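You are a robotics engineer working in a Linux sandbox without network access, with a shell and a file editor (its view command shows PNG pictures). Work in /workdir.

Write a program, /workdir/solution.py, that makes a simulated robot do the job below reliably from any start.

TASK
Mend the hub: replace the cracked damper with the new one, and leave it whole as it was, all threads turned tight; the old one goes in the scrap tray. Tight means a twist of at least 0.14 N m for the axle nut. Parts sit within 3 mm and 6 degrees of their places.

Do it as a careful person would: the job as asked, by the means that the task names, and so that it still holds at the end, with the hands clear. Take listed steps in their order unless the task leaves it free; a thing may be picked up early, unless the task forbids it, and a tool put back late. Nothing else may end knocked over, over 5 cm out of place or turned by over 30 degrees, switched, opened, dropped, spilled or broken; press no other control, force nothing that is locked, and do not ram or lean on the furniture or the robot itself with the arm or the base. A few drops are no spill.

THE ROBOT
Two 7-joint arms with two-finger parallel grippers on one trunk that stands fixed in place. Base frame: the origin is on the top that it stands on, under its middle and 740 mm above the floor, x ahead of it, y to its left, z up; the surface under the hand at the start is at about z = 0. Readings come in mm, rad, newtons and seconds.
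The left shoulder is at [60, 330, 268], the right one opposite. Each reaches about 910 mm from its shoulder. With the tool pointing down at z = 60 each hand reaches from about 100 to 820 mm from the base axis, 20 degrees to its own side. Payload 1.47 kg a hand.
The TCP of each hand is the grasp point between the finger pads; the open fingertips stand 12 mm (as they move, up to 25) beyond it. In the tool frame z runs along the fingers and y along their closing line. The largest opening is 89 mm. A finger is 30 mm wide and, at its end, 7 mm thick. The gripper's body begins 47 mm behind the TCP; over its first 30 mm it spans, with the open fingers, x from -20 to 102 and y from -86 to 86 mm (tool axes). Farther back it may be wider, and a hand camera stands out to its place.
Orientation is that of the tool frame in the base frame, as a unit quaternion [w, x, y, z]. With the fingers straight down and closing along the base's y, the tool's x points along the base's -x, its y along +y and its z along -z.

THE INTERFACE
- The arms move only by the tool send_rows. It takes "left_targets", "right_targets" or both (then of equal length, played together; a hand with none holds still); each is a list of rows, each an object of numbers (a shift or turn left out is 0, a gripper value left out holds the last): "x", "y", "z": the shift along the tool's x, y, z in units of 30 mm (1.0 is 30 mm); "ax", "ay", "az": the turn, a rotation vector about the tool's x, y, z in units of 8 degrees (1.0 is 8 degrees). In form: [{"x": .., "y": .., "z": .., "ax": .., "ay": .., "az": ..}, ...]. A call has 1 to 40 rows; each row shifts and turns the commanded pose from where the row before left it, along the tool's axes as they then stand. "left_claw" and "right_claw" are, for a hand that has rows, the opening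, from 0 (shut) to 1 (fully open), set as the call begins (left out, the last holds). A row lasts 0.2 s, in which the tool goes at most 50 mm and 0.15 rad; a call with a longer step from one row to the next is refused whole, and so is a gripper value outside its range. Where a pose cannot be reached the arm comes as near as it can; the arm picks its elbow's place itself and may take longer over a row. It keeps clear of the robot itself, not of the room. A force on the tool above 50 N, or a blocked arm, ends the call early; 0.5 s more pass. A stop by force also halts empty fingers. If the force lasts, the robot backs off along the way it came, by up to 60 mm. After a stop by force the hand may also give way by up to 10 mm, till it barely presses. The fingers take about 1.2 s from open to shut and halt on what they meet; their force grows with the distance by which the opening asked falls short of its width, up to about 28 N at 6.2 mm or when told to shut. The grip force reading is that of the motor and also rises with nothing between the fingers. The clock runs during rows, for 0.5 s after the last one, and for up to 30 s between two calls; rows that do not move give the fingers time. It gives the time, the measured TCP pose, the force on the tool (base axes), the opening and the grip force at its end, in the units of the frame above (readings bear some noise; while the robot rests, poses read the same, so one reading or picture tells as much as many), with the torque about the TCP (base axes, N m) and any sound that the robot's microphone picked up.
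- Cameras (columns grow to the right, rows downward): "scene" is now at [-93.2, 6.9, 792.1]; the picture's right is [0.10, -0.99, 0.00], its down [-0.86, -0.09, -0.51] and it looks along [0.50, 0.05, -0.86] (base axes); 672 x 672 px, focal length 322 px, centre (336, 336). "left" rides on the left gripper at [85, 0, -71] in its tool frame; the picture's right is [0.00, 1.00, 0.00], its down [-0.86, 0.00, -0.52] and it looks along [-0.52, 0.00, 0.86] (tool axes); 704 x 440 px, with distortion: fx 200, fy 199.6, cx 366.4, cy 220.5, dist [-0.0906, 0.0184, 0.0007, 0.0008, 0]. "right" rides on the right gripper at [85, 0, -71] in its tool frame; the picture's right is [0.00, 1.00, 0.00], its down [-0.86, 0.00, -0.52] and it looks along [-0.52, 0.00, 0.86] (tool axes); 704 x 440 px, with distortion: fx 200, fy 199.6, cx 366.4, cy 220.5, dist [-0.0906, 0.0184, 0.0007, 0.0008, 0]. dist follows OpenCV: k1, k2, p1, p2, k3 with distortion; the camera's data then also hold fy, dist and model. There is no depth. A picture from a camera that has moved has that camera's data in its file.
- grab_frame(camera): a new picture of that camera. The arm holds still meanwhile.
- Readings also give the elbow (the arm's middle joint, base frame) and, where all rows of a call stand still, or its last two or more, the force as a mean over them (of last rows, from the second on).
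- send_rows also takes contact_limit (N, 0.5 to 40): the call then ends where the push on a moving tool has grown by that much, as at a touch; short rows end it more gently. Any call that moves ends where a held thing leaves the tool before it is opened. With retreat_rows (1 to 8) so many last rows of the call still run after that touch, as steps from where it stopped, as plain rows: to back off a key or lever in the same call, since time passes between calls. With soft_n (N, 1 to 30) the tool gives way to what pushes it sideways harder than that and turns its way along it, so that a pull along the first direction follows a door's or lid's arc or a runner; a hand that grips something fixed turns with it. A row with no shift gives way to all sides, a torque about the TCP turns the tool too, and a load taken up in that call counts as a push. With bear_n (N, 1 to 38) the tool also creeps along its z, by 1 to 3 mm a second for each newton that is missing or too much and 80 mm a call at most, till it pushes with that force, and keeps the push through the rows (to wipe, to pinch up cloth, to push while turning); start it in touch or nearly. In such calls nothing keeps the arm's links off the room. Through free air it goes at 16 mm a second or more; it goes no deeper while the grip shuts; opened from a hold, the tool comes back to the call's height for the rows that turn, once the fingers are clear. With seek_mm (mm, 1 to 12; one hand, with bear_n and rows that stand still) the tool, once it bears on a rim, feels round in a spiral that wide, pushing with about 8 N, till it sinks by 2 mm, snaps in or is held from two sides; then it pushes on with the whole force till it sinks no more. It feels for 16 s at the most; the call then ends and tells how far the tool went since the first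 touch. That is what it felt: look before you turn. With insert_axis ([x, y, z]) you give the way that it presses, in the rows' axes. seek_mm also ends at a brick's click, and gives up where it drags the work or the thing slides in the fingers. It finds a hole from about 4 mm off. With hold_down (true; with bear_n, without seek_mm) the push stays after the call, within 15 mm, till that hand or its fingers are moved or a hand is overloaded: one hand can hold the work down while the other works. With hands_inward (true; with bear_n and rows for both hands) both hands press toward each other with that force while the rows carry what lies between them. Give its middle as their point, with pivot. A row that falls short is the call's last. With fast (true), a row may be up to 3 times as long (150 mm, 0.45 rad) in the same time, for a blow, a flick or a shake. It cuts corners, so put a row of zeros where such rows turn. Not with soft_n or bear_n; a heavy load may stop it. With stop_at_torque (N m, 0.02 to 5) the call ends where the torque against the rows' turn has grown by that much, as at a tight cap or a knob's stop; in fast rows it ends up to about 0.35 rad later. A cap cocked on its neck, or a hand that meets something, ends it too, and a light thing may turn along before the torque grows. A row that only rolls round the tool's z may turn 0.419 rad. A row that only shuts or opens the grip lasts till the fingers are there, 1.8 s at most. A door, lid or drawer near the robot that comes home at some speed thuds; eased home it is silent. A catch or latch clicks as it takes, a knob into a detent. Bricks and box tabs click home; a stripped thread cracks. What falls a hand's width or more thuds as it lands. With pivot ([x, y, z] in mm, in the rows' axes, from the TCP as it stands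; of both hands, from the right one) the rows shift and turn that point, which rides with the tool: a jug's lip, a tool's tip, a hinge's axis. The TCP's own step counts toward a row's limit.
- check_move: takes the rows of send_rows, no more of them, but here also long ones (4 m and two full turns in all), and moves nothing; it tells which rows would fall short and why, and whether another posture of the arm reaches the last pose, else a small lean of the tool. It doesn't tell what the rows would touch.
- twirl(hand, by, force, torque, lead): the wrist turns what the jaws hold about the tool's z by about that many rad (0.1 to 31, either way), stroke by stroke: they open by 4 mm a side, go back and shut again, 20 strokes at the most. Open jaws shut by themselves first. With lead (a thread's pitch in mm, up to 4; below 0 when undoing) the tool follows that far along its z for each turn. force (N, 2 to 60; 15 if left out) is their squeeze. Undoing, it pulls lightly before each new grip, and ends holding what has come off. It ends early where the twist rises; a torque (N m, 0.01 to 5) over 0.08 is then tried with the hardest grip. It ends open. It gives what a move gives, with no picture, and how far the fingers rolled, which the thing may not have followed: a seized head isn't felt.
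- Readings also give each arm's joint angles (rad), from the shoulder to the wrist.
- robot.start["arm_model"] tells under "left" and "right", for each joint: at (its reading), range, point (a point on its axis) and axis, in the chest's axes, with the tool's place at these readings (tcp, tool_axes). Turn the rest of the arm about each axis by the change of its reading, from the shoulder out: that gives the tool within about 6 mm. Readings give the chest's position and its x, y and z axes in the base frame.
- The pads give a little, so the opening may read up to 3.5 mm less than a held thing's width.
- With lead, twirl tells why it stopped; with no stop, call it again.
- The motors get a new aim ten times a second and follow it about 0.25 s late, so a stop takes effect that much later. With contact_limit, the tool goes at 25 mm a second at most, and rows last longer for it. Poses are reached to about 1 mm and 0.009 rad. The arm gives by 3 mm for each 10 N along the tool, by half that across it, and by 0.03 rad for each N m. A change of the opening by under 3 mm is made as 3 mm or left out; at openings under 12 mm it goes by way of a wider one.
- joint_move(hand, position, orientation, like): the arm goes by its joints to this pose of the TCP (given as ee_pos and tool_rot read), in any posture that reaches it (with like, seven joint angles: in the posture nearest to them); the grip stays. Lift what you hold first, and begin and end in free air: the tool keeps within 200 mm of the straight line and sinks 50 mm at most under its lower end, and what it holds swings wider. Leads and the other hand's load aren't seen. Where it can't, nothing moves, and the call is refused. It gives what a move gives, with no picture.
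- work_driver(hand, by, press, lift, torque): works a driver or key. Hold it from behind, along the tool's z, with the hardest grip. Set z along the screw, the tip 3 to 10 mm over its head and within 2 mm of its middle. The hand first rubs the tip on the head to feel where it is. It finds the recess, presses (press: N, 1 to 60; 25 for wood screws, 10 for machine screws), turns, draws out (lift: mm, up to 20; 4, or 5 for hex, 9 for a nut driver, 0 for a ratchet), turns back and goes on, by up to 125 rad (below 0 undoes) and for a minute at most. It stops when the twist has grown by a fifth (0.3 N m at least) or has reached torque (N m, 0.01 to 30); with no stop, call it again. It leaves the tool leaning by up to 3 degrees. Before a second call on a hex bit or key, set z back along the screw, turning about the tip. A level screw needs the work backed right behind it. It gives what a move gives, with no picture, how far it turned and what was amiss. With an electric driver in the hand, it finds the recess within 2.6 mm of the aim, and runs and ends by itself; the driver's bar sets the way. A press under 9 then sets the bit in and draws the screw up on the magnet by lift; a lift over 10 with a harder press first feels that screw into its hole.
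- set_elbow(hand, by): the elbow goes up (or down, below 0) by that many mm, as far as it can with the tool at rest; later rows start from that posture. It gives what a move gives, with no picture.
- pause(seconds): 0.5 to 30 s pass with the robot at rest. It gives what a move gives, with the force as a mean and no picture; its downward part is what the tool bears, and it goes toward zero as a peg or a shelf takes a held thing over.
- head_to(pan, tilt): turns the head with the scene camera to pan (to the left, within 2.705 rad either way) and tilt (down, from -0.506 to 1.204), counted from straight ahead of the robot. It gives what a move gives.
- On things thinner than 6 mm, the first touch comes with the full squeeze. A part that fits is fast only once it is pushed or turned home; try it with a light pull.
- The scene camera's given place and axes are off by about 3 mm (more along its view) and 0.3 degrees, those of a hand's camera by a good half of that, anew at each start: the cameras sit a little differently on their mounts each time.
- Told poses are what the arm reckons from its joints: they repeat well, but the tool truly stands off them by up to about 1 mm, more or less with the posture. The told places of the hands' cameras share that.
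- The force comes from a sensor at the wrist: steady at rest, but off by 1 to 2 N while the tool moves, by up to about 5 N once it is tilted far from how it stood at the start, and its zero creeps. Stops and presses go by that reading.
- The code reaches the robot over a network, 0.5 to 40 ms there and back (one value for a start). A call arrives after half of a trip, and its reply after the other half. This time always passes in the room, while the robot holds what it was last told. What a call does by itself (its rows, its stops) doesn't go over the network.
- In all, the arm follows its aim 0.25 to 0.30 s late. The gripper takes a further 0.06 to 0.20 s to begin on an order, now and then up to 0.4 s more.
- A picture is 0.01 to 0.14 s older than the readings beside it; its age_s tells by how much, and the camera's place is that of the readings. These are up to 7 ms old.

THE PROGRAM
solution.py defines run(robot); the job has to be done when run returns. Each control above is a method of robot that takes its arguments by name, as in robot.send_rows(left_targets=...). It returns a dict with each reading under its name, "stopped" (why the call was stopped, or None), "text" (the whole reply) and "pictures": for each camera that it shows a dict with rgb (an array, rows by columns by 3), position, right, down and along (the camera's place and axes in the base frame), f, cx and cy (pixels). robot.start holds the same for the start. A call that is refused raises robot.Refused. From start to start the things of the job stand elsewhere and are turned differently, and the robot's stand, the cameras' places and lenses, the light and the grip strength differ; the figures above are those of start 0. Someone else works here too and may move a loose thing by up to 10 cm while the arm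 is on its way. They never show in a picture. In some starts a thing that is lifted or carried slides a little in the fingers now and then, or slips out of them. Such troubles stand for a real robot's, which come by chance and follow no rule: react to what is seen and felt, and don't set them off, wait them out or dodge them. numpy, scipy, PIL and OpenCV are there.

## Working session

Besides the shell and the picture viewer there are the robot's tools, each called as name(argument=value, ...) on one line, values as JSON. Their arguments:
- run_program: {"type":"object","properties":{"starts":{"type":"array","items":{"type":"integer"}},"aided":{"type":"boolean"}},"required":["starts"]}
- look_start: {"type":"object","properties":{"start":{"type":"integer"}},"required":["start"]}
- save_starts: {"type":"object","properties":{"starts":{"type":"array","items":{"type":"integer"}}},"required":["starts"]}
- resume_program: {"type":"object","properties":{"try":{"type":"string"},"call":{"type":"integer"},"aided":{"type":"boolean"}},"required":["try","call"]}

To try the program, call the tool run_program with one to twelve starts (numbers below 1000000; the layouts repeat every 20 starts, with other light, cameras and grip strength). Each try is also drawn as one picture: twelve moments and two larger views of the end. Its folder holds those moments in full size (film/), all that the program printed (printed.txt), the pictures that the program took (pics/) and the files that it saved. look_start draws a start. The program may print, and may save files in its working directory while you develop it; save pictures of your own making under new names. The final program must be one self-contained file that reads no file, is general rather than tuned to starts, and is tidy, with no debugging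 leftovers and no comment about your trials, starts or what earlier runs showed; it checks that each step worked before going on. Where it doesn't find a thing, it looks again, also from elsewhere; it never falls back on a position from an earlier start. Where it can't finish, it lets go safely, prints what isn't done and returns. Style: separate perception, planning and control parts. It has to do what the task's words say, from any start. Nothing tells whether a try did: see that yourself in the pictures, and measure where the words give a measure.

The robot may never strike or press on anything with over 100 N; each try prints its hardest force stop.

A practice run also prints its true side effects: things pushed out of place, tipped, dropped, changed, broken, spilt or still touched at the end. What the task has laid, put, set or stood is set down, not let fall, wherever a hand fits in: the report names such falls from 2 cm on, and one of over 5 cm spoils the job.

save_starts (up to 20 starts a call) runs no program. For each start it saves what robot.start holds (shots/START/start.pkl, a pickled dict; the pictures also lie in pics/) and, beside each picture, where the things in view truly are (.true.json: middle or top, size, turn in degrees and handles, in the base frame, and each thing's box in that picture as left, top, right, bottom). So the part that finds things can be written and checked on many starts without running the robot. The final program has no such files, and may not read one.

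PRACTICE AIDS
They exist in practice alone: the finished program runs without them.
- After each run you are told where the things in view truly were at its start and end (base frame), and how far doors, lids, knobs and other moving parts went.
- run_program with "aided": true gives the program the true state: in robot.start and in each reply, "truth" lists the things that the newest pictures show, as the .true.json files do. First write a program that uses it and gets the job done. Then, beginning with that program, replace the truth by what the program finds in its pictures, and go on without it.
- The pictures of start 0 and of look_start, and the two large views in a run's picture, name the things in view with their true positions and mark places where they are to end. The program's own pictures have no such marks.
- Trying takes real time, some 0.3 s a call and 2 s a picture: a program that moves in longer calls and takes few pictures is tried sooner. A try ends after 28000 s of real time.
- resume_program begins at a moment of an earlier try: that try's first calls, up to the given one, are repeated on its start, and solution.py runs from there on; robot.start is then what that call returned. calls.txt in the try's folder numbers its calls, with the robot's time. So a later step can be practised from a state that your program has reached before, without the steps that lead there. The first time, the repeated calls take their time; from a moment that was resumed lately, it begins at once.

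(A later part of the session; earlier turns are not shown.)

```bash
cd /workdir; cat src/30_vision.py
```

```text
# ======================================================================================
# Perception
# ======================================================================================

GOOD_MATCH, FAIR_MATCH = 0.42, 0.3


def edge_tensor(image):
    """For each pixel the edge energy, and its two parts by doubled direction."""
    across, down = (cv2.Scharr(image, -1, dx, 1 - dx) / 32 for dx in (1, 0))
    xx, yy, xy = (across * across).sum(2), (down * down).sum(2), (across * down).sum(2)
    return np.dstack([xx + yy, xx - yy, 2 * xy])


class View:
    """A picture with its camera, and the edge strength in it by direction."""

    def __init__(self, picture, bias=np.eye(4), mount=np.eye(4), screens=(), cast=(0.0, 0.0)):
        self.rgb = np.asarray(picture["rgb"])[:, :, :3].astype(np.float32)
        left, _, right = np.linalg.svd(np.column_stack([picture[k] for k in ("right", "down", "along")]))
        self.told = shift(*picture["position"])
        self.told[:3, :3] = left @ right
        self.pose = bias @ self.told @ mount
        self.focal = np.array([picture["f"], picture.get("fy", picture["f"])], float)
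        self.middle = np.array([picture["cx"], picture["cy"]], float) - 0.5
        self.distortion = np.array(picture.get("dist", np.zeros(5)), float)
        self.screens, self.cast = list(screens), cast
        self.tone = cv2.GaussianBlur(np.sqrt(self.rgb + 4.0), (0, 0), 0.7)
        self.tensor = edge_tensor(self.tone)
        self.grain = float(np.median(self.tensor[..., 0]))
        self.open = np.pad(np.ones(np.subtract(self.rgb.shape[:2], 6), np.float32), 3)

    @property
    def eye(self):
        return self.pose[:3, 3]

    def project(self, points, pose=None):
        pose = self.pose if pose is None else pose
        seen = (np.asarray(points, float) - pose[:3, 3]) @ pose[:3, :3]
        depth = np.maximum(seen[..., 2], 1e-3)
        x, y = np.clip(seen[..., 0] / depth, -4, 4), np.clip(seen[..., 1] / depth, -4, 4)
        k1, k2, p1, p2, k3 = self.distortion
        r2 = x * x + y * y
        gain = 1 + r2 * (k1 + r2 * (k2 + r2 * k3))
        bent = np.stack([x * gain + 2 * p1 * x * y + p2 * (r2 + 2 * x * x),
                         y * gain + p1 * (r2 + 2 * y * y) + 2 * p2 * x * y], axis=-1)
        return bent * self.focal + self.middle

    def inside(self, pixels, border=3):
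        height, width = self.rgb.shape[:2]
        return ((pixels > border) & (pixels < (width - 1 - border, height - 1 - border))).all(axis=-1)

    def outline(self, shape, pose, screens=()):
        """The visible edge points of a shape (own frame), their pixels and their normals in the picture."""
        points, tangents = shape.edges(pose, self.eye, [*self.screens, *screens])
        pixels = self.project(apply(pose, points))
        along = self.project(apply(pose, points + 0.2 * tangents)) - pixels
        length = np.linalg.norm(along, axis=1)
        keep = self.inside(pixels) & (length > 0.3 * np.median(length) if len(length) else True)
        normals = along[keep, ::-1] * (1, -1) / length[keep, None]
        return points[keep], pixels[keep], normals

    def without(self, things):
        """A copy in which the edges of known things are blanked out."""
        view, drawn = copy(self), np.zeros_like(self.open)
        for shape, pose in things:
            others = [thing for thing in things if thing[1] is not pose]
            _, pixels, normals = self.outline(shape, pose, others)
            for a, b in zip(*(np.round(pixels + step * normals[:, ::-1] * (1, -1)).astype(int).tolist() for step in (-1.5, 1.5))):
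                cv2.line(drawn, a, b, 1.0, 2)
        view.open = self.open * (1 - drawn)
        view.tensor = self.tensor * view.open[..., None]
        return view


def sample(image, pixels):
    """Bilinear samples of an image at a rows x columns x 2 array of pixels."""
    pixels = pixels.astype(np.float32)
    return cv2.remap(image, pixels[..., 0], pixels[..., 1], cv2.INTER_LINEAR)


def agreement(view, pixels, normals):
    """From -1 to 1: how clearly an edge with the given normal runs through each pixel."""
    total, even, odd = np.moveaxis(sample(view.tensor, pixels), -1, 0)
    nx, ny = normals[..., 0], normals[..., 1]
    return (even * (nx * nx - ny * ny) + odd * 2 * nx * ny) / (total + 4 * view.grain + 0.01)


def match(view, shape, pose, screens=()):
    """How well a shape at a pose explains the picture's edges; less where little of it is in view."""
    _, pixels, normals = view.outline(shape, pose, screens)
    if len(pixels) < 15:
        return 0.0
    share = len(pixels) / len(shape.edges(pose, view.eye)[0])
    return float(agreement(view, pixels[None], normals).mean()) * min(1.0, math.sqrt(share / 0.4))


def nearest_edges(view, pixels, normals, reach):
    """For each pixel the distance along its normal to the likeliest edge, and a weight for it."""
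    steps = np.linspace(-reach - 1, reach + 1, 41)
    line = pixels[:, None] + normals[:, None] * steps[None, :, None]
    total, even, odd = np.moveaxis(sample(view.tensor, line), -1, 0)
    nx, ny = normals[:, :1], normals[:, 1:]
    strength = np.sqrt(np.maximum(total + even * (nx * nx - ny * ny) + odd * 2 * nx * ny, 0) / 2)
    peak = np.zeros_like(strength)
    peak[:, 1:-1] = (strength[:, 1:-1] >= strength[:, :-2]) & (strength[:, 1:-1] > strength[:, 2:])
    merit = peak * np.maximum(agreement(view, line, normals[:, None]), 0) * np.sqrt(strength)
    best = (merit * np.exp(-(steps / reach) ** 2)).argmax(axis=1)
    crest = np.maximum(strength - 0.6 * strength[np.arange(len(best)), best, None], 0)
    crest *= np.abs(steps - steps[best, None]) < 1.3
    distance = (crest * steps).sum(1) / (crest.sum(1) + 1e-9)
    found = pixels + normals * distance[:, None]
    weight = np.maximum(agreement(view, found[None], normals)[0], 0) * (merit.max(axis=1) > 0)
    return distance, weight


def refine(scene, spread, reaches=(4.0, 3.0, 2.0, 1.5, 1.5), start=0.0):
    """Fit numbers, each expected within its spread of 0, so that the scene's edges meet the pictures'.

    scene(numbers) lists (view, camera pose, shape, shape pose, screens). Returns the numbers.
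    """
    spread = np.asarray(spread, float)
    numbers = np.zeros(len(spread)) + start
    for reach in reaches:
        ties = []
        for view, camera, shape, pose, screens in scene(numbers):
            view.pose = camera
            points, pixels, normals = view.outline(shape, pose, screens)
            distance, weight = nearest_edges(view, pixels, normals, reach) if len(points) else (np.zeros(0),) * 2
            ties.append((points, normals, (pixels * normals).sum(1) + distance, weight))

        def misses(trial):
            return np.concatenate([(view.project(apply(pose, points), camera) * normals).sum(1) - goal
                                   for (view, camera, _, pose, _), (points, normals, goal, _)
                                   in zip(scene(trial), ties)])

        trust = np.concatenate([tie[3] for tie in ties])
        miss = misses(numbers)
        slopes = np.column_stack([(misses(numbers + 0.01 * unit) - miss) / 0.01 for unit in np.eye(len(spread))])
        step = np.zeros(len(spread))
        for _ in range(4):
            weight = trust / (1 + ((miss + slopes @ step) / (0.35 * reach)) ** 2)
            step = -np.linalg.solve(slopes.T @ (slopes * weight[:, None]) + np.diag(spread ** -2.0),
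                                    slopes.T @ (miss * weight) + numbers / spread ** 2)
        numbers = numbers + step
    return numbers


def fit(views, shape, pose, screens=(), spread=(4, 4, 0.3, 0.01, 0.01, 6), **options):
    """The pose near the given one that suits the views best. spread: how far it may shift and turn, in base axes."""
    cameras = [view.pose for view in views]

    def moved(step):
        return shift(*pose[:3, 3]) @ small_move(step) @ shift(*-pose[:3, 3]) @ pose

    return moved(refine(lambda step: [(view, camera, shape, moved(step), screens)
                                      for view, camera in zip(views, cameras)], spread, **options))


class Overhead:
    """A picture redrawn as seen from straight above, on a level square round a point."""

    def __init__(self, view, middle, half, size, detail):
        self.eye, self.middle = view.eye, middle
        self.cell = max(0.9 * np.linalg.norm(view.eye - middle) / view.focal[0], size / detail)
        self.rim = math.ceil(1.7 * size / self.cell)
        self.span = self.rim + math.ceil(half / self.cell)
        steps = np.arange(-self.span, self.span + 1) * self.cell
        pixels = view.project(middle + block(steps, steps, [0]).reshape(len(steps), -1, 3).swapaxes(0, 1))
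        tensor = edge_tensor(sample(view.tone, pixels))
        slopes = tensor[..., 1:] / (tensor[..., :1] + 6 * view.grain + 0.02) * sample(view.open, pixels)[..., None]
        self.planes = cv2.split(cv2.GaussianBlur(slopes.astype(np.float32), (0, 0), 0.8))

    def cells(self, points):
        """Where points show, counted from the middle."""
        sight = points - self.eye
        return (self.eye[:2] + sight[..., :2] * (self.middle[2] - self.eye[2]) / sight[..., 2:] - self.middle[:2]) / self.cell

    def scores(self, shape, pose):
        """How well the shape's outline suits the picture when it is slid to each cell."""
        points, tangents = shape.edges(pose, self.eye)
        places = self.cells(apply(pose, points))
        along = self.cells(apply(pose, points + 0.2 * tangents)) - places
        doubled, length = 2 * np.arctan2(along[:, 0], -along[:, 1]), np.linalg.norm(along, axis=1)
        column, row = np.clip(np.round(places).astype(int).T + self.rim, 0, 2 * self.rim)
        kernels = np.zeros((2, 2 * self.rim + 1, 2 * self.rim + 1), np.float32)
        for kernel, weights in zip(kernels, (np.cos(doubled), np.sin(doubled))):
            np.add.at(kernel, (row, column), weights * length / length.sum())
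        return sum(cv2.filter2D(plane, -1, kernel) for plane, kernel in zip(self.planes, kernels))


def sightings(views, shape, poses, half, rise, detail):
    """Scores and poses where the views show a shape in one of the poses, shifted by up to half across and rise up."""
    seen = apply(poses[0], shape.edges(poses[0], views[0].eye)[0])
    middle = np.r_[np.mean([apply(pose, shape.corners.mean(axis=0)) for pose in poses], axis=0)[:2], np.median(seen[:, 2])]
    size = np.linalg.norm(seen - middle, axis=1).max()
    plans = [Overhead(view, middle, half + rise, size, detail) for view in views]
    cell = min(plan.cell for plan in plans)
    across, up = (np.arange(-round(far / step), round(far / step) + 1) * step for far, step in ((half, cell), (rise, 2 * cell)))
    shifts = block(across, across, up).reshape(len(across), -1, 3)
    lookups = [plan.cells(middle + shifts) + plan.span for plan in plans]
    scores = np.array([np.mean([sample(plan.scores(shape, pose), lookup) for plan, lookup in zip(plans, lookups)], axis=0)
                       for pose in poses])
    best = scores.max(axis=0)
    return [(best[row, column], shift(*shifts[row, column]) @ poses[scores[:, row, column].argmax()])
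            for row, column in np.argwhere((best >= maximum_filter(best, (7, 7 * len(up)))) & (best > 0.12))]


def likeliest(found, count):
    return [pose for _, pose in sorted(found, key=lambda entry: -entry[0])[:count]]


def guesses(view, shape, poses, half, detail=35):
    """Sightings within half of the given poses. Wide fields are cut into tiles, as the slant of view changes."""
    tiles = math.ceil(half / (45 if detail > 20 else 60))
    offsets = (2 * np.arange(tiles) + 1 - tiles) * half / tiles
    return [entry for offset in block(offsets, offsets, [0]) if view.inside(view.project(poses[0][:3, 3] + offset), -20)
            for entry in sightings([view], shape, [shift(*offset) @ pose for pose in poses], half / tiles, 0, detail)]


def possible(view, part, found, things, count):
    """The likeliest of some sightings, well apart, that have the part's colour and are neither in known things nor behind them."""
    poses = []
    for pose in likeliest(found, 400):
        if (len(poses) < count and all(np.linalg.norm(part.middle(pose) - part.middle(other)) > 8 for other in poses)
                and len(view.outline(part.shape, pose, things)[0]) > 0.35 * len(part.shape.edges(pose, view.eye)[0]) > 0
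                and not clashes(part, pose, things) and has_colour(view, part, pose, things)):
            poses.append(pose)
    return poses


def colours_on(view, shape, pose, screens):
    points = shape.drawn_in(view.outline(shape, pose, screens)[0])
    return sample(view.rgb, view.project(apply(pose, points))[None])[0]


def tint(view, shape, pose, screens=()):
    """The logarithms of red over green and of green over blue on a thing, less the camera's cast."""
    colours = np.log(colours_on(view, shape, pose, screens) + 3.0)
    return np.median(colours[:, :2] - colours[:, 1:], axis=0) - view.cast


def has_colour(view, part, pose, screens=()):
    """Whether the thing at a pose has the part's colour. Brass may be bleached by glare."""
    red, yellow = tint(view, part.shape, pose, screens)
    glare = (colours_on(view, part.shape, pose, screens).max(axis=1) > 225).mean() > 0.25
    return {"red": red > 0.45, "brass": yellow - red > (-0.02 if glare else 0.16), "tan": 0.14 < red + yellow < 0.65,
            "black": red + yellow < 0.14, "steel": red + yellow < 0.4}[part.colour]


def contrast(view, part, pose):
    """From 0 to 0.4: how much a part at this pose would stand out in colour from most of what is round it."""
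    pixels = view.project(apply(pose, part.shape.corners))
    oval = ring(1, 0, 16)[:, :2] @ np.linalg.cholesky(np.cov(pixels.T) + np.eye(2) / 10).T
    colours = np.log(sample(view.rgb, pixels.mean(axis=0) + np.multiply.outer((0.3, 0.7, 2.1), oval)) + 6.0)
    steps = colours[2] - np.median(colours[:2], axis=(0, 1))
    return min(np.percentile(np.linalg.norm(1.4 * steps - 1.2 * steps.mean(axis=1, keepdims=True), axis=1), 25), 0.4)


def merit(views, part, pose, screens):
    """How well views bear out a part at a pose; 0 if what lies there has another colour."""
    scores = [match(view, part.shape, pose, screens) for view in views]
    best = views[np.argmax(scores)]
    return float(np.mean(scores)) if max(scores) > 0 and has_colour(best, part, pose, screens) else 0.0


def best_of(views, part, poses, screens, least):
    """Of some poses the one that the views bear out best, or None if they bear out none."""
    score, pose = max([(merit(views, part, pose, screens), pose) for pose in poses], key=lambda entry: entry[0], default=(0, None))
    return pose if score > least else None


def clashes(part, pose, things):
    """Whether a part at this pose would stick in the bench or in the things on it."""
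    points = apply(pose, part.shape.drawn_in(part.shape.points[::4]))
    inside = [shape.holds(apply(inverse(place), points), 2.0) for shape, place in things]
    return np.any([points[:, 2] < -2, *inside], axis=0).mean() > 0.2


def looks(part, pose, step):
    """A pose turned about the vertical in steps, through all the different looks that this gives the part."""
    period = part.period if abs(pose[2, 2]) > 0.99 else 360
    middle = shift(*part.middle(pose))
    return [middle @ turn("z", angle) @ inverse(middle) @ pose for angle in np.arange(0, period, step)] if period else [pose]


def sought(part):
    """The shape to slide over a picture: of the carrier only its round boss."""
    return BOSS if part is CARRIER else part.shape


def settle(views, part, seed, screens, **options):
    """A part's pose, fitted from a sighting."""
    if part is CARRIER:
        boss = fit(views, BOSS, seed, screens, **options)
        seed = max((boss @ turn("z", angle) for angle in np.arange(-45, 45, 1.5)),
                   key=lambda pose: sum(match(view, CARRIER.shape, pose, screens) for view in views))
    return fit(views, part.shape, seed, screens, **options)


def find(view, part, centre, half, screens=(), count=4):
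    """The pose of a part that lies like centre and within half of it, or None if the view shows none."""
    found = guesses(view, sought(part), looks(part, centre, 90 if part is CARRIER else min(18, 230 / part.radius)), half)
    seeds = [centre, *possible(view, part, found, screens, count)]
    return best_of([view], part, [settle([view], part, seed, screens) for seed in seeds], screens, GOOD_MATCH)


def suspects(view, part, fields, things):
    """Where a view may show a fallen part, the likeliest first. A field is a level pose, its half width and attitudes."""
    view = view.without(things)
    found = [(score + contrast(view, part, pose), pose) for centre, half, attitudes in fields for attitude in attitudes
             for score, pose in guesses(view, sought(part), looks(part, centre @ part.resting(attitude), coarse_step(part)), half, 16)
             if score > 0.22]
    poses = [settle([view], part, seed, things, spread=(4, 4, 2, 4, 4, 6), reaches=(5, 4, 3, 2, 1.5))
             for seed in possible(view, part, found, things, 24)]
    rated = [(merit([view], part, pose, things) + contrast(view, part, pose), pose) for pose in poses]
    return likeliest([entry for entry in rated if entry[0] > 0.58], len(rated))


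def coarse_step(part):
    return 90 if part is CARRIER else min(24, 550 / part.radius)


def locate(views, part, suspect, things):
    """The pose of a part that lies or leans in any way near a suspect, from close views; None if they show none."""
    blanked, middle = [view.without(things) for view in views], part.middle(suspect)

    def rating(pose):
        edges = min(merit(views, part, pose, things), merit(blanked, part, pose, things) + 0.1)
        return edges + min(0.08, 0.4 * np.mean([contrast(view, part, pose) for view in views]))

    def best(attitudes, give, favour):
        found = []
        for attitude in attitudes:
            poses = looks(part, shift(*middle - part.middle(attitude)) @ attitude, coarse_step(part))
            found += sorted(sightings(blanked, sought(part), poses, 25, 20, 16), key=lambda entry: -entry[0])[:1]
        poses = [settle(blanked, part, seed, things, spread=(3, 3, 3, give, give, 6), reaches=(7, 6, 5, 4, 3, 2, 1.5))
                 for seed in likeliest([entry for entry in found if not clashes(part, entry[1], things)], 6)]
        return [(rating(pose) + favour, pose) for pose in poses if not clashes(part, pose, things)]

    rated = best(part.attitudes, 0.01, 0.03) + best(part.leanings(), 10, 0.0)
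    found = likeliest([entry for entry in rated if entry[0] > 0.52], 1)
    if found and part.attitudes[-1] is UPSIDE_DOWN:
        found.append(fit(views, part.shape, found[0] @ shift(z=part.height) @ UPSIDE_DOWN, things, (1, 1, 1, 0.01, 0.01, 1)))
    return best_of(views, part, found, things, 0.0)


def confirm(view, part, seat, screens):
    """The pose of a part that its seat holds in place, or None if the view does not show it there."""
    turns = range(-30, 30, 10) if part is NUT else [0]
    spread = (0.1, 0.1, 0.1, 0.01, 0.01, 6 if part is NUT else 0.3)
    poses = [fit([view], part.shape, seat @ turn("z", angle), screens, spread) for angle in turns]
    return best_of([view], part, poses, screens, FAIR_MATCH)


def calibrate(views, carrier, screens):
    """From views of the sprocket all round: the camera's error on its mount, and the sprocket's pose."""
    def scene(numbers):
        return [(view, shift(*numbers[10 + 3 * i:13 + 3 * i]) @ view.told @ small_move(numbers[:6]),
                 CARRIER.shape, carrier @ upright(*numbers[6:10]), screens) for i, view in enumerate(views)]

    def offset(view):
        seen = find(view, CARRIER, carrier, 30)
        return np.zeros(3) if seen is None else (carrier - seen + view.pose - view.told)[:3, 3]

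    numbers = refine(scene, [2, 2, 2, 0.2, 0.2, 0.2, 5, 5, 0.3, 2] + [0.1] * 3 * len(views), (3, 3, 2, 1.5, 1.5),
                     start=np.concatenate([np.zeros(10), *map(offset, views)]))
    return small_move(numbers[:6]), carrier @ upright(*numbers[6:10])


def held_pose(view, part, tool, held, screens):
    """A part's pose in the tool frame, or None. It may have slid or swung in the fingers, but that needs clear evidence.

    A soft part swings more readily.
    """
    shape, expected = part.squeezed or part.shape, tool @ held
    cases = [(abs(angle) / 300, spun(expected, angle), (1, 1, 0.1, 0.1, 0.1, 1.5)) for angle in (0, -4, 4)]
    cases += [(0.06, raised(expected, -slide), (1, 1, 3, 0.2, 0.2, 1.5)) for slide in (-4, 3, 6, 9, 12)]
    cases += [(0.11 if part.squeezed else 0.2, tool @ shift(*held[:3, 3]) @ turn("y", swing) @ shift(*-held[:3, 3]) @ held,
               (1.5, 1.5, 3, 4, 4, 1.5)) for swing in (-24, -12, 0, 12, 24)]
    fits = [(doubt, fit([view], shape, seed, screens, spread)) for doubt, seed, spread in cases]
    pose = likeliest([(match(view, shape, pose, screens) - doubt, pose) for doubt, pose in fits], 1)[0]
    return inverse(tool) @ pose if match(view, shape, pose, screens) > FAIR_MATCH else None


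def hub_pose(view, hub, covered, screens):
    """The hub's pose near the given one, or None. When it is covered, its sprocket stands in for it."""
    shape, height = (CARRIER.shape, CARRIER.seat) if covered else (HUB, 0.0)
    pose = fit([view], shape, raised(hub, height), screens, (3, 3, 0.1, 0.01, 0.01, 2))
    if match(view, shape, pose, screens) < GOOD_MATCH:
        seeds = likeliest(guesses(view, shape, [spun(raised(hub, height), angle) for angle in (0, -3, 3)], 25), 1)
        pose = fit([view], shape, (*seeds, pose)[0], screens, (3, 3, 0.1, 0.01, 0.01, 2))
    if match(view, shape, pose, screens) < GOOD_MATCH:
        return None
    return upright(*pose[:2, 3], 0.0, heading(hub if covered else pose))


def cracked_pocket(view, hub):
    """The pocket (hub frame) whose damper is tan and not black, or None if none stands out."""
    warmth = [tint(view, NEW_DAMPER.shape, hub @ pocket, [(HUB, hub)]).sum() for pocket in POCKETS]
    order = np.argsort(warmth)
    return POCKETS[order[-1]] if warmth[order[-1]] - warmth[order[-2]] > 0.2 else None
```

```bash
cd /workdir; cat src/40_planning.py src/50_control.py
```

```text
# ======================================================================================
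# Planning
# ======================================================================================

WRIST, WRIST_OFFSET = 250.0, 76.0  # the wrist lies so far behind the TCP, and so far off the tool's axis
UPPER_ARM, FOREARM, ELBOW_RADIUS = 298.0, 351.0, 55.0
LEAST_STRETCH, MOST_STRETCH, MOST_TWIST, MOST_LEAN = 110.0, 635.0, 165.0, 64.0
TURNING_HEIGHT = 250.0            # the hand changes its lean up here, where no two joints of the arm come in line
TOUCH = 1.5                       # fingertips that feel their way down may be planned this far into a surface
EASY = 6.0                        # the cost up to which a plan is taken without looking for another way
PARKING = {NUT: (160, -45), COLLAR: (160, 15), CARRIER: (55, -185)}
SPARE_ROOM = ((140, -130), (150, 60), (130, 150))


class Obstacle:
    """All the room under some points: their level outline, up to the highest of them."""

    def __init__(self, points, passable=True):
        self.sides = ConvexHull(points[:, :2]).equations
        self.top = float(points[:, 2].max())
        self.passable = passable

    def distances(self, points):
        return (self.sides[:, :2] @ points[:, :2].T + self.sides[:, 2:]).max(axis=0)

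    def gap(self, points):
        """The room left by the points. Height counts fourfold, as the hand feels its way down."""
        return float(np.maximum(self.distances(points), 4 * (points[:, 2] - self.top)).min())


def opposite_shoulder(shoulder):
    """The room that the other arm's shoulder claims while that arm rests."""
    return Obstacle(ring(105, 345, centre=(shoulder[0] + 15, math.copysign(45, shoulder[1]) - shoulder[1])))


class Bench:
    """What is known of the bench: where the hub stands, and where each thing was last seen."""

    def __init__(self, hub, shoulders):
        self.board = self.hub = hub
        self.places = {part: self.seat(part) for part in (NUT, WASHER, COLLAR, CARRIER)}
        self.places[REST] = hub @ REST_PLACE
        self.missing = {TRAY: hub @ shift(70, 280), NEW_DAMPER: hub @ shift(20, 170)}
        self.disturbed, self.fallen = set(), set()
        self.dead_ends = []       # (part, pose) where a part seemed to lie, but could not be got at
        self.full_pockets = list(POCKETS)
        board, table = block(BOARD_X, BOARD_Y, (BOARD_TOP,)), block((-900, 900), (-900, 900), (0,))
        shirt = block((-150, 300), (BOARD_Y[1] + 50, 700), (90,))
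        leaflet = [block((BOARD_X[1] + 10 + top / 3, 500), (-570, -20), (top + 90,)) for top in (0, 90, 180)]
        walls = block((450, 900), (-900, 900), (900,)), block((-900, 900), (-900, -570), (900,))
        self.surroundings = [Obstacle(apply(hub, points)) for points in (board, table, shirt, *leaflet)]
        self.surroundings += [Obstacle(apply(hub, points), passable=False) for points in walls]
        self.surroundings += [Obstacle(ring(radius, top, centre=centre), passable=False) for centre, radius, top
                              in [((10, 0), 55, 600), *((shoulder[:2], 80, 330) for shoulder in shoulders)]]

    def seat(self, part):
        return raised(self.hub, part.seat)

    def seats(self, part):
        """The places on the hub that can hold a part."""
        empty = [self.hub @ pocket for pocket in POCKETS if not any(pocket is full for full in self.full_pockets)]
        return empty if part in (OLD_DAMPER, NEW_DAMPER) else [self.seat(part)]

    def on_axle(self, pose):
        return apart(pose, self.hub) < 5 and CARRIER.seat - 5 < pose[2, 3] < AXLE_TOP and pose[2, 2] > 0

    def in_pocket(self, pose):
        steps = [np.abs(step_between(self.hub @ pocket, pose)) for pocket in POCKETS]
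        return any(step[:3].max() < 3.5 and step[3:].max() < 6 for step in steps)

    def in_tray(self, part):
        corners = apply(inverse(self.places[TRAY]) @ self.places[part], part.shape.corners)
        return (np.abs(corners[:, :2]) < TRAY.shape.corners[:, :2].max(axis=0)).all() and corners[:, 2].min() < TRAY_FLOOR + 6

    def seated(self, pose):
        return self.on_axle(pose) or self.in_pocket(pose)

    @property
    def covered(self):
        return CARRIER in self.places and np.abs(step_between(self.seat(CARRIER), self.places[CARRIER])[:3]).max() < 3

    def move_hub(self, hub):
        self.places.update({part: hub @ inverse(self.hub) @ pose for part, pose in self.places.items() if self.seated(pose)})
        self.hub = hub

    def note(self, part, pose):
        self.places[part] = shift(*(self.hub - pose)[:2, 3]) @ pose if self.on_axle(pose) else pose
        self.missing.pop(part, None)

    def last_seen(self, part):
        return self.places.get(part, self.missing.get(part))

    def lose(self, part, near):
        self.places.pop(part, None)
        self.missing[part] = near

    def disturb(self, part):
        """Notes that a part may now lie in any way."""
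        self.lose(part, self.last_seen(part))
        self.disturbed.add(part)

    def landings(self, part, near):
        """Where a part that was lost near a place may lie: level poses, each with its half width and the attitudes."""
        below = shift(*near[:2, 3], BOARD_TOP)
        top = raised(self.hub, CARRIER.seat + SPROCKET_TOP if self.covered else RIM_TOP + 6)
        return [(below, 230, part.attitudes), (below, 110, part.leanings()), (raised(self.hub, BLOCK_TOP), 90, part.attitudes),
                (top, 60, part.leanings()), (self.seat(part), 45 if part.period == 360 else 10, [LEVEL])]

    def leads(self, part, near, seen):
        """Where to look closely for a lost part: a seat under the place of the loss, then what was seen in the open."""
        exposed = [pose for pose in seen
                   if all(obstacle.gap(part.middle(raised(pose, 15))[None]) > -10 for obstacle in self.surroundings)]
        return [seat for seat in self.seats(part) if apart(seat, near) < 30] + exposed

    def things(self, without=()):
        """The shape and pose of the hub and of all that lies on and around it."""
        things = [] if HUB in without else [(HUB, self.hub)]
        things += [(NEW_DAMPER.shape, self.hub @ pocket) for pocket in self.full_pockets]
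        return things + [(part.shape, pose) for part, pose in self.places.items() if part not in without]

    def obstacles(self, without=()):
        return self.surroundings + [Obstacle(apply(pose, hull.points))
                                    for shape, pose in self.things(without) for hull in shape.hulls]

    def free_spot(self, part, wish, room=25.0):
        """The place on the board nearest to wish (board frame) with that much room round the part."""
        edge = part.radius + 10
        spots = block(*(np.arange(low + edge, high - edge, 5) for low, high in (BOARD_X, BOARD_Y)), (BOARD_TOP,))
        gaps = np.min([obstacle.distances(apply(self.board, spots))
                       for obstacle in self.obstacles([part]) if obstacle.top > BOARD_TOP + 1], axis=0)
        cost = np.linalg.norm(spots[:, :2] - wish, axis=1) + 30 * np.maximum(part.radius + room - gaps, 0)
        return self.board @ shift(*spots[cost.argmin()])

    def clearance(self, part, pose):
        """How far a part has to rise to come free of a place."""
        if self.on_axle(pose):
            return AXLE_TOP - pose[2, 3]
        return 25.0 if apply(pose, part.shape.corners)[:, 2].min() > BOARD_TOP + 2 else 5.0


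def all_round(pose, step=30):
    """The pose turned about the vertical in steps."""
    return [spun(pose, angle) for angle in range(0, 360, step)]


def gap_between(part, first, second):
    """How far a part has moved or turned from one pose to the other, in mm."""
    turned = np.radians(step_between(first, second)[3:]) * (25, 25, min(part.radius, 30) / 2)
    return max(np.linalg.norm(part.middle(first) - part.middle(second)), np.linalg.norm(turned))


def bearing(shoulder, pose):
    return math.degrees(math.atan2(pose[1, 3] - shoulder[1], pose[0, 3] - shoulder[0]))


def arm_stretch(shoulder, tool):
    """How far the end of the forearm lies from the shoulder, across the tool's axis and back along it."""
    x, y, z = (shoulder - tool[:3, 3]) @ tool[:3, :3]
    return max(math.hypot(x, y) - WRIST_OFFSET, 1.0), z + WRIST


def elbow_reach(ahead, above):
    """How far from the shoulder the elbow may swing out when the forearm ends so far ahead of it and above it."""
    stretch = math.hypot(ahead, above)
    spread = np.clip((UPPER_ARM ** 2 + stretch ** 2 - FOREARM ** 2) / (2 * UPPER_ARM * stretch), -1, 1)
    return max(-UPPER_ARM * math.cos(math.atan2(above, ahead) + math.acos(spread)), 0) + ELBOW_RADIUS


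def awkwardness(hand, tool, widths, obstacles):
    """How tight a tool pose is for the arm and among the obstacles; infinite if it cannot be had.

    Poses like one that has failed before count as tighter.
    """
    wrist, lean = backed(tool, WRIST), 180 - tilt(tool)
    reach = float(np.linalg.norm(wrist[:2, 3] - hand.shoulder[:2]))
    ahead, above = arm_stretch(hand.shoulder, tool)
    stretch, twist = math.hypot(ahead, above), abs(wrap(heading(tool) - bearing(hand.shoulder, wrist)))
    lifted = math.hypot(*arm_stretch(hand.shoulder, raised(tool, TURNING_HEIGHT - tool[2, 3])))
    margins = [(MOST_STRETCH - max(stretch, lifted)) / 4, (min(stretch, reach) - LEAST_STRETCH) / 5,
               (MOST_TWIST - twist) / 2, 2 * (MOST_LEAN - lean)]
    if min(margins) <= 0:
        return math.inf
    elbow = hand.shoulder + (0, math.copysign(elbow_reach(ahead, above), hand.shoulder[1]), 150)
    points = np.vstack([elbow, *(apply(tool, hand_points(width)) for width in widths)])
    for obstacle in [hand.neighbour, *obstacles]:
        margins.append(obstacle.gap(points))
        if margins[-1] <= 0:
            return math.inf
    setbacks = sum(apart(tool, pose) < 50 and np.trace(tool[:3, :3].T @ pose[:3, :3]) > 2.8 for pose in hand.setbacks)
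    return float(np.exp(-np.array(margins) / 6).sum()) + twist / 3000 + reach / 5000 + lean / 100 + 3 * setbacks


@dataclass
class Plan:
    """Which hand takes a part with which grip, and a function that lists where the part may go."""
    hand: "Hand"
    grip: Grip
    goals: callable
    cost: float


def easiest_goal(hand, grip, tool, held, goals, obstacles):
    """The cost and pose of the easiest goal for a part that is held like this by a hand now at tool."""
    def cost(goal):
        end = raised(goal, TOUCH + grip.slack) @ inverse(held)
        return (awkwardness(hand, end, (grip.width, grip.opening), obstacles)
                + abs(wrap(heading(end) - heading(tool))) / 3000)

    return min(((cost(goal), goal) for goal in goals), key=lambda entry: entry[0])


def plan_carry(hands, grips, start, goals, obstacles):
    """The easiest plan by which to take a part from start to one of the poses that goals() lists, or None."""
    beginnings = [(grip.drawback + awkwardness(hand, raised(start, TOUCH) @ grip.tool, (grip.width, grip.opening), obstacles),
                   hand, grip) for hand in hands for grip in grips]
    best, poses = Plan(None, None, goals, math.inf), goals()
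    for first, hand, grip in sorted(beginnings, key=lambda entry: entry[0]):
        if first < best.cost:
            cost = first + easiest_goal(hand, grip, start @ grip.tool, inverse(grip.tool), poses, obstacles)[0]
            best = min(best, Plan(hand, grip, goals, cost), key=lambda plan: plan.cost)
    return best if best.hand else None


def spare_places(bench, part, attitude):
    """A function that lists poses in this attitude on free parts of the board.

    A part on its side is laid lengthwise on the board, where a hand has room to lean over either end.
    """
    return lambda: [pose for wish in SPARE_ROOM for pose in all_round(bench.free_spot(part, wish, 50) @ part.resting(attitude))
                    if abs(pose[:3, 2] @ bench.board[:3, 0]) < 0.3]


def plan_relay(hands, bench, part):
    """A plan that moves an awkwardly lying part to a free place, or None.

    It is turned as nearly upright as one grip allows. If none can turn it with ease, it goes to where one can.
    """
    start, grips, obstacles = bench.places[part], part.grips + part.spare_grips, bench.obstacles([part])
    rank = np.argmax(part.likeness(start))

    def righting(pose):
        plans = (plan_carry(hands, grips, pose, spare_places(bench, part, attitude), obstacles) for attitude in part.attitudes[:rank])
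        return next(filter(None, plans), None)

    def moving():
        places = [pose for pose in spare_places(bench, part, part.attitudes[rank])() if rank == 0 or righting(pose)]
        return plan_carry(hands, grips, start, lambda: places, obstacles) if places else None

    plan = righting(start)
    if plan and plan.cost < EASY:
        return plan
    return min(filter(None, (plan, moving())), key=lambda plan: plan.cost, default=None)


def plan_drag(hands, bench, part):
    """For a part that is hemmed in: a hand, and the poses between which a corner of its shut fingertips draws it out. Or None."""
    def on_corner(place, lean, flip):
        tool = place @ turn("y", lean) @ hand_down(0, 0, 0, flip)
        points = apply(tool, hand_points(0))
        return shift(*place[:3, 3] - points[points[:, 2].argmin()]) @ tool

    pose, obstacles, strokes = bench.places[part], bench.obstacles([part]), []
    heights = apply(pose, part.shape.corners)[:, 2]
    walls = [obstacle for obstacle in obstacles if obstacle.top > heights.min() + 3]
    for direction in ALL_ROUND:
        way = [upright(*part.middle(pose)[:2], heights.max(), direction) @ shift(x) for x in (0, 15, 30, 45)]
        if all(wall.distances(np.array(way)[1:, :3, 3]).min() > 0.8 * part.radius for wall in walls):
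            for lean, flip in product((25, 35, 45), range(45, 360, 90)):
                stroke = [on_corner(place, lean, flip) for place in (way[0], way[-1])]
                strokes += [(sum(awkwardness(hand, tool, [0], obstacles) for tool in stroke), hand, stroke) for hand in hands]
    cost, hand, stroke = min(strokes, key=lambda entry: entry[0], default=(math.inf, None, None))
    return (hand, *stroke) if cost < math.inf else None


def viewpoint(hands, target, height, back, obstacles):
    """The easiest hand and tool pose that look down on a place, from higher up if need be."""
    views = [(hand, hand_down(*target[:2, 3], height + extra, direction) @ shift(-back - extra), extra)
             for hand in hands for direction in ALL_ROUND for extra in (0, 70, 140)]
    return min(views, key=lambda view: view[2] + awkwardness(view[0], view[1], [FULL_OPENING], obstacles))[:2]


def close_viewpoints(hands, bench, part, pose):
    """A hand, and three tool poses in which its camera has a clear and close view of a part from different sides."""
    middle, obstacles = part.middle(pose), bench.obstacles()
    lowest = apply(pose, part.shape.corners)[:, 2].max() + 40 + part.radius / 2

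    def clear(tool):
        return not any(shape.hides(apply(inverse(place) @ tool, CAMERA), apply(inverse(place), [middle + (0, 0, 10)]), 0).any()
                       for shape, place in bench.things() if not bench.on_axle(pose))

    tools = [(extra / 60, hand_down(*middle[:2], lowest + extra, direction)) for direction in ALL_ROUND for extra in (0, 40, 80, 130, 190)]
    tools = [(cost + 20 * (not clear(tool)), tool) for cost, tool in tools]
    choices = []
    for hand in hands:
        rated, chosen = [(cost + awkwardness(hand, tool, [FULL_OPENING], obstacles), tool) for cost, tool in tools], []
        for _ in range(3):
            chosen.append(min(rated, key=lambda entry: entry[0]))
            rated = [(cost + 4 * max(tool[:2, 0] @ chosen[-1][1][:2, 0] + 0.3, 0) ** 2, tool) for cost, tool in rated]
        choices.append((sum(cost for cost, _ in chosen), hand, [tool for cost, tool in chosen if cost < math.inf]))
    return min(choices, key=lambda entry: entry[0])[1:]


def route(hand, goal, points, obstacles):
    """Legs of tool poses up, across and down to the goal that keep the points (tool frame) over the obstacles.

    The hand turns the way round that keeps its last joint within its range.
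    """
    start = hand.aim
    swing = wrap(bearing(hand.shoulder, backed(goal, WRIST)) - bearing(hand.shoulder, backed(start, WRIST)))
    spin = wrap(hand.twist + heading(goal) - heading(start) - swing) - hand.twist + swing
    leans = [step_between(hand_down(*pose[:3, 3], heading(pose)), pose) for pose in (start, goal)]

    def between(share, height):
        return (hand_down(*(start[:2, 3] + share * (goal[:2, 3] - start[:2, 3])), height, heading(start) + share * spin)
                @ small_move((1 - share) * leans[0] + share * leans[1]))

    swept = np.vstack([apply(between(share, 0.0), points) for share in np.linspace(0, 1, 25)])
    height = max(BOARD_TOP + 25 - swept[:, 2].min(), TURNING_HEIGHT * (np.abs(leans[0] - leans[1]).max() > 15))
    for obstacle in obstacles:
        near = obstacle.distances(swept) < 15
        if obstacle.passable and near.any():
            height = max(height, obstacle.top + 15 - swept[near, 2].min())
    first, last = max(start[2, 3], height), max(goal[2, 3], height)
    shares = np.linspace(0, 1, math.ceil(max(abs(spin) / 150, np.linalg.norm(leans) / 20)) + 2)[1:]
    return [between(0, first)], [between(share, first + share * (last - first)) for share in shares], [goal]


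# ======================================================================================
# Control
# ======================================================================================

HOVER = 45.0
OUT_OF_REACH = "out of reach"


class Mishap(Exception):
    """A step went wrong in a way that another try may put right."""


class Unreachable(Mishap):
    """An arm has stopped short of a pose that it cannot take."""


class Slip(Mishap):
    """A part has left the fingers."""

    def __init__(self, part, pose):
        super().__init__(f"the {part.name} slipped out of the fingers")
        self.part, self.pose = part, pose


class Stuck(Exception):
    """The job cannot go on."""


class Link:
    """The robot, with its newest readings."""

    def __init__(self, robot):
        self.robot = robot
        self.readings = dict(robot.start)

    def call(self, control, **arguments):
        """Runs a control, and returns why it stopped or None."""
        try:
            self.readings.update(getattr(self.robot, control)(**arguments))
        except self.robot.Refused as refusal:
            raise Mishap(f"the robot refused a call: {refusal}") from refusal
        return self.readings["stopped"] or (OUT_OF_REACH if OUT_OF_REACH in self.readings["text"] else None)


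@dataclass
class Load:
    """A part in the fingers, with its pose in the tool frame."""
    part: Part
    grip: Grip
    pose: np.ndarray


def rows_between(start, goal, pace):
    """The rows of a straight move in steps of at most pace."""
    way, rotation = np.split(step_between(start, goal), 2)
    count = math.ceil(max(np.linalg.norm(way) / pace, np.linalg.norm(rotation) / 8.0) - 1e-3)
    steps = [small_move([0, 0, 0, *rotation * k / count])[:3, :3].T @ way / count for k in range(count)]
    return [dict(zip(("x", "y", "z", "ax", "ay", "az"), np.r_[step / 30.0, rotation / count / 8.0].tolist()))
            for step in steps]


class Hand:
    """One arm with its gripper and camera."""

    def __init__(self, link, side):
        self.link, self.side = link, side
        model = link.readings["arm_model"][side]
        self.shoulder = np.add(model["point"][0], link.readings["chest position"])
        self.neighbour = opposite_shoulder(self.shoulder)
        self.roll_sense = -np.sign(np.dot(model["axis"][6], model["tool_axes"][2]))
        self.bias, self.mount, self.cast = np.eye(4), np.eye(4), np.zeros(2)
        self.load, self.setbacks = None, []
        self.aim = self.pose

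    def reading(self, name):
        return np.array(self.link.readings[f"{self.side}_{name}"], float)

    @property
    def pose(self):
        pose = shift(*self.reading("ee_pos"))
        pose[:3, :3] = Rotation.from_quat(np.roll(self.reading("tool_rot"), -1)).as_matrix()
        return self.bias @ pose

    @property
    def width(self):
        return float(self.reading("gripper_width"))

    @property
    def twist(self):
        """How far the last joint has turned the hand to the left, seen from above."""
        return self.roll_sense * math.degrees(self.reading("joint angles")[6])

    @property
    def rest_pose(self):
        outward = np.sign(self.shoulder[1])
        return hand_down(self.shoulder[0] + 250, self.shoulder[1] + 130 * outward, 330, 0)

    def correct(self, bias, mount, cast):
        self.aim = bias @ inverse(self.bias) @ self.aim
        self.bias, self.mount, self.cast = bias, mount, cast

    def look(self):
        picture = self.link.robot.grab_frame(camera=self.side)["pictures"][self.side]
        return View(picture, self.bias, self.mount, [(hand_shape(self.width), self.pose)], self.cast)

    def send(self, rows, opening=None, **options):
        if opening is not None:
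            options[f"{self.side}_claw"] = min(opening / FULL_OPENING, 1.0)
        stopped = self.link.call("send_rows", **{f"{self.side}_targets": rows}, **options)
        if self.load and (self.width < 0.7 * self.load.grip.width or "left the tool" in (stopped or "")):
            load, self.load, self.aim = self.load, None, self.pose
            self.set_opening(load.grip.opening)
            raise Slip(load.part, self.pose @ load.pose)
        return stopped

    def move(self, *legs, pace=45.0, opening=None, **options):
        """Goes through each leg's poses, with a halt after each leg. With a contact limit a touch may end the move."""
        rows, goal = [], self.aim
        for leg in legs:
            before = len(rows)
            for pose in leg if isinstance(leg, list) else [leg]:
                rows, goal = rows + rows_between(goal, pose, pace), pose
            rows += [{}] * (len(rows) > before)
        rows, stopped = rows[:-1] or [{}], None
        while rows and not stopped:
            rows, stopped = rows[40:], self.send(rows[:40], opening, **options)
        error = step_between(goal, self.pose)
        arrived = not stopped and np.abs(error).max() < 6
        self.aim = goal @ small_move(0.25 * error) if arrived else self.pose
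        if stopped == OUT_OF_REACH or not (arrived or stopped and "contact_limit" in options):
            self.setbacks.append(goal)
            trouble = Unreachable if stopped == OUT_OF_REACH else Mishap
            raise trouble(f"the {self.side} hand did not get to its goal: {stopped or 'it fell short'}")

    def set_opening(self, opening):
        self.send([{}], opening)

    def let_go(self, opening):
        """Opens the fingers and draws them back."""
        self.load = None
        self.set_opening(opening)
        self.move(backed(self.aim, HOVER), pace=15)

    def raise_elbow(self):
        """Brings an elbow that has swung outward back up, clear of the room."""
        if abs(self.reading("elbow")[1]) > abs(self.shoulder[1]) + 120:
            self.link.call("set_elbow", hand=self.side, by=200)
            self.aim = self.pose

    def unwind(self):
        """If shoulder or wrist have twisted far round, takes the plainest posture again.

        It begins high up, where the upper arm stands upright and the shoulder can turn under it.
        """
        if np.abs(self.reading("joint angles")[[2, 4]]).max() > (2.3 if self.load else 1.5):
            with suppress(Unreachable):
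                self.move(raised(self.aim, max(380 - self.aim[2, 3], 0)))
            if self.pose[2, 3] > TURNING_HEIGHT:
                place = self.shoulder + (380, -math.copysign(280, self.shoulder[1]), 130)
                with suppress(Unreachable):
                    self.move(shift(*place - self.aim[:3, 3]) @ self.aim)
                with suppress(Mishap):
                    self.link.call("joint_move", hand=self.side, position=(self.shoulder + (300, 0, 130)).tolist(),
                                   orientation=[0, 1, 0, 0], like=[0, -0.6, 0, 2.1, 0, 1.6, 0])
                self.aim = self.pose

    def seek(self, force, width):
        """Presses the held part on, feeling round for its fit. Returns how far it sank."""
        height = self.pose[2, 3]
        self.send([{}] * 3, bear_n=force, seek_mm=width)
        self.aim = self.pose
        return height - self.pose[2, 3]

    def twirl(self, by, torque):
        stopped = self.link.call("twirl", hand=self.side, by=by, force=30, torque=torque,
                                 lead=math.copysign(THREAD_PITCH, by))
        self.aim = self.pose
        return stopped or ""
```

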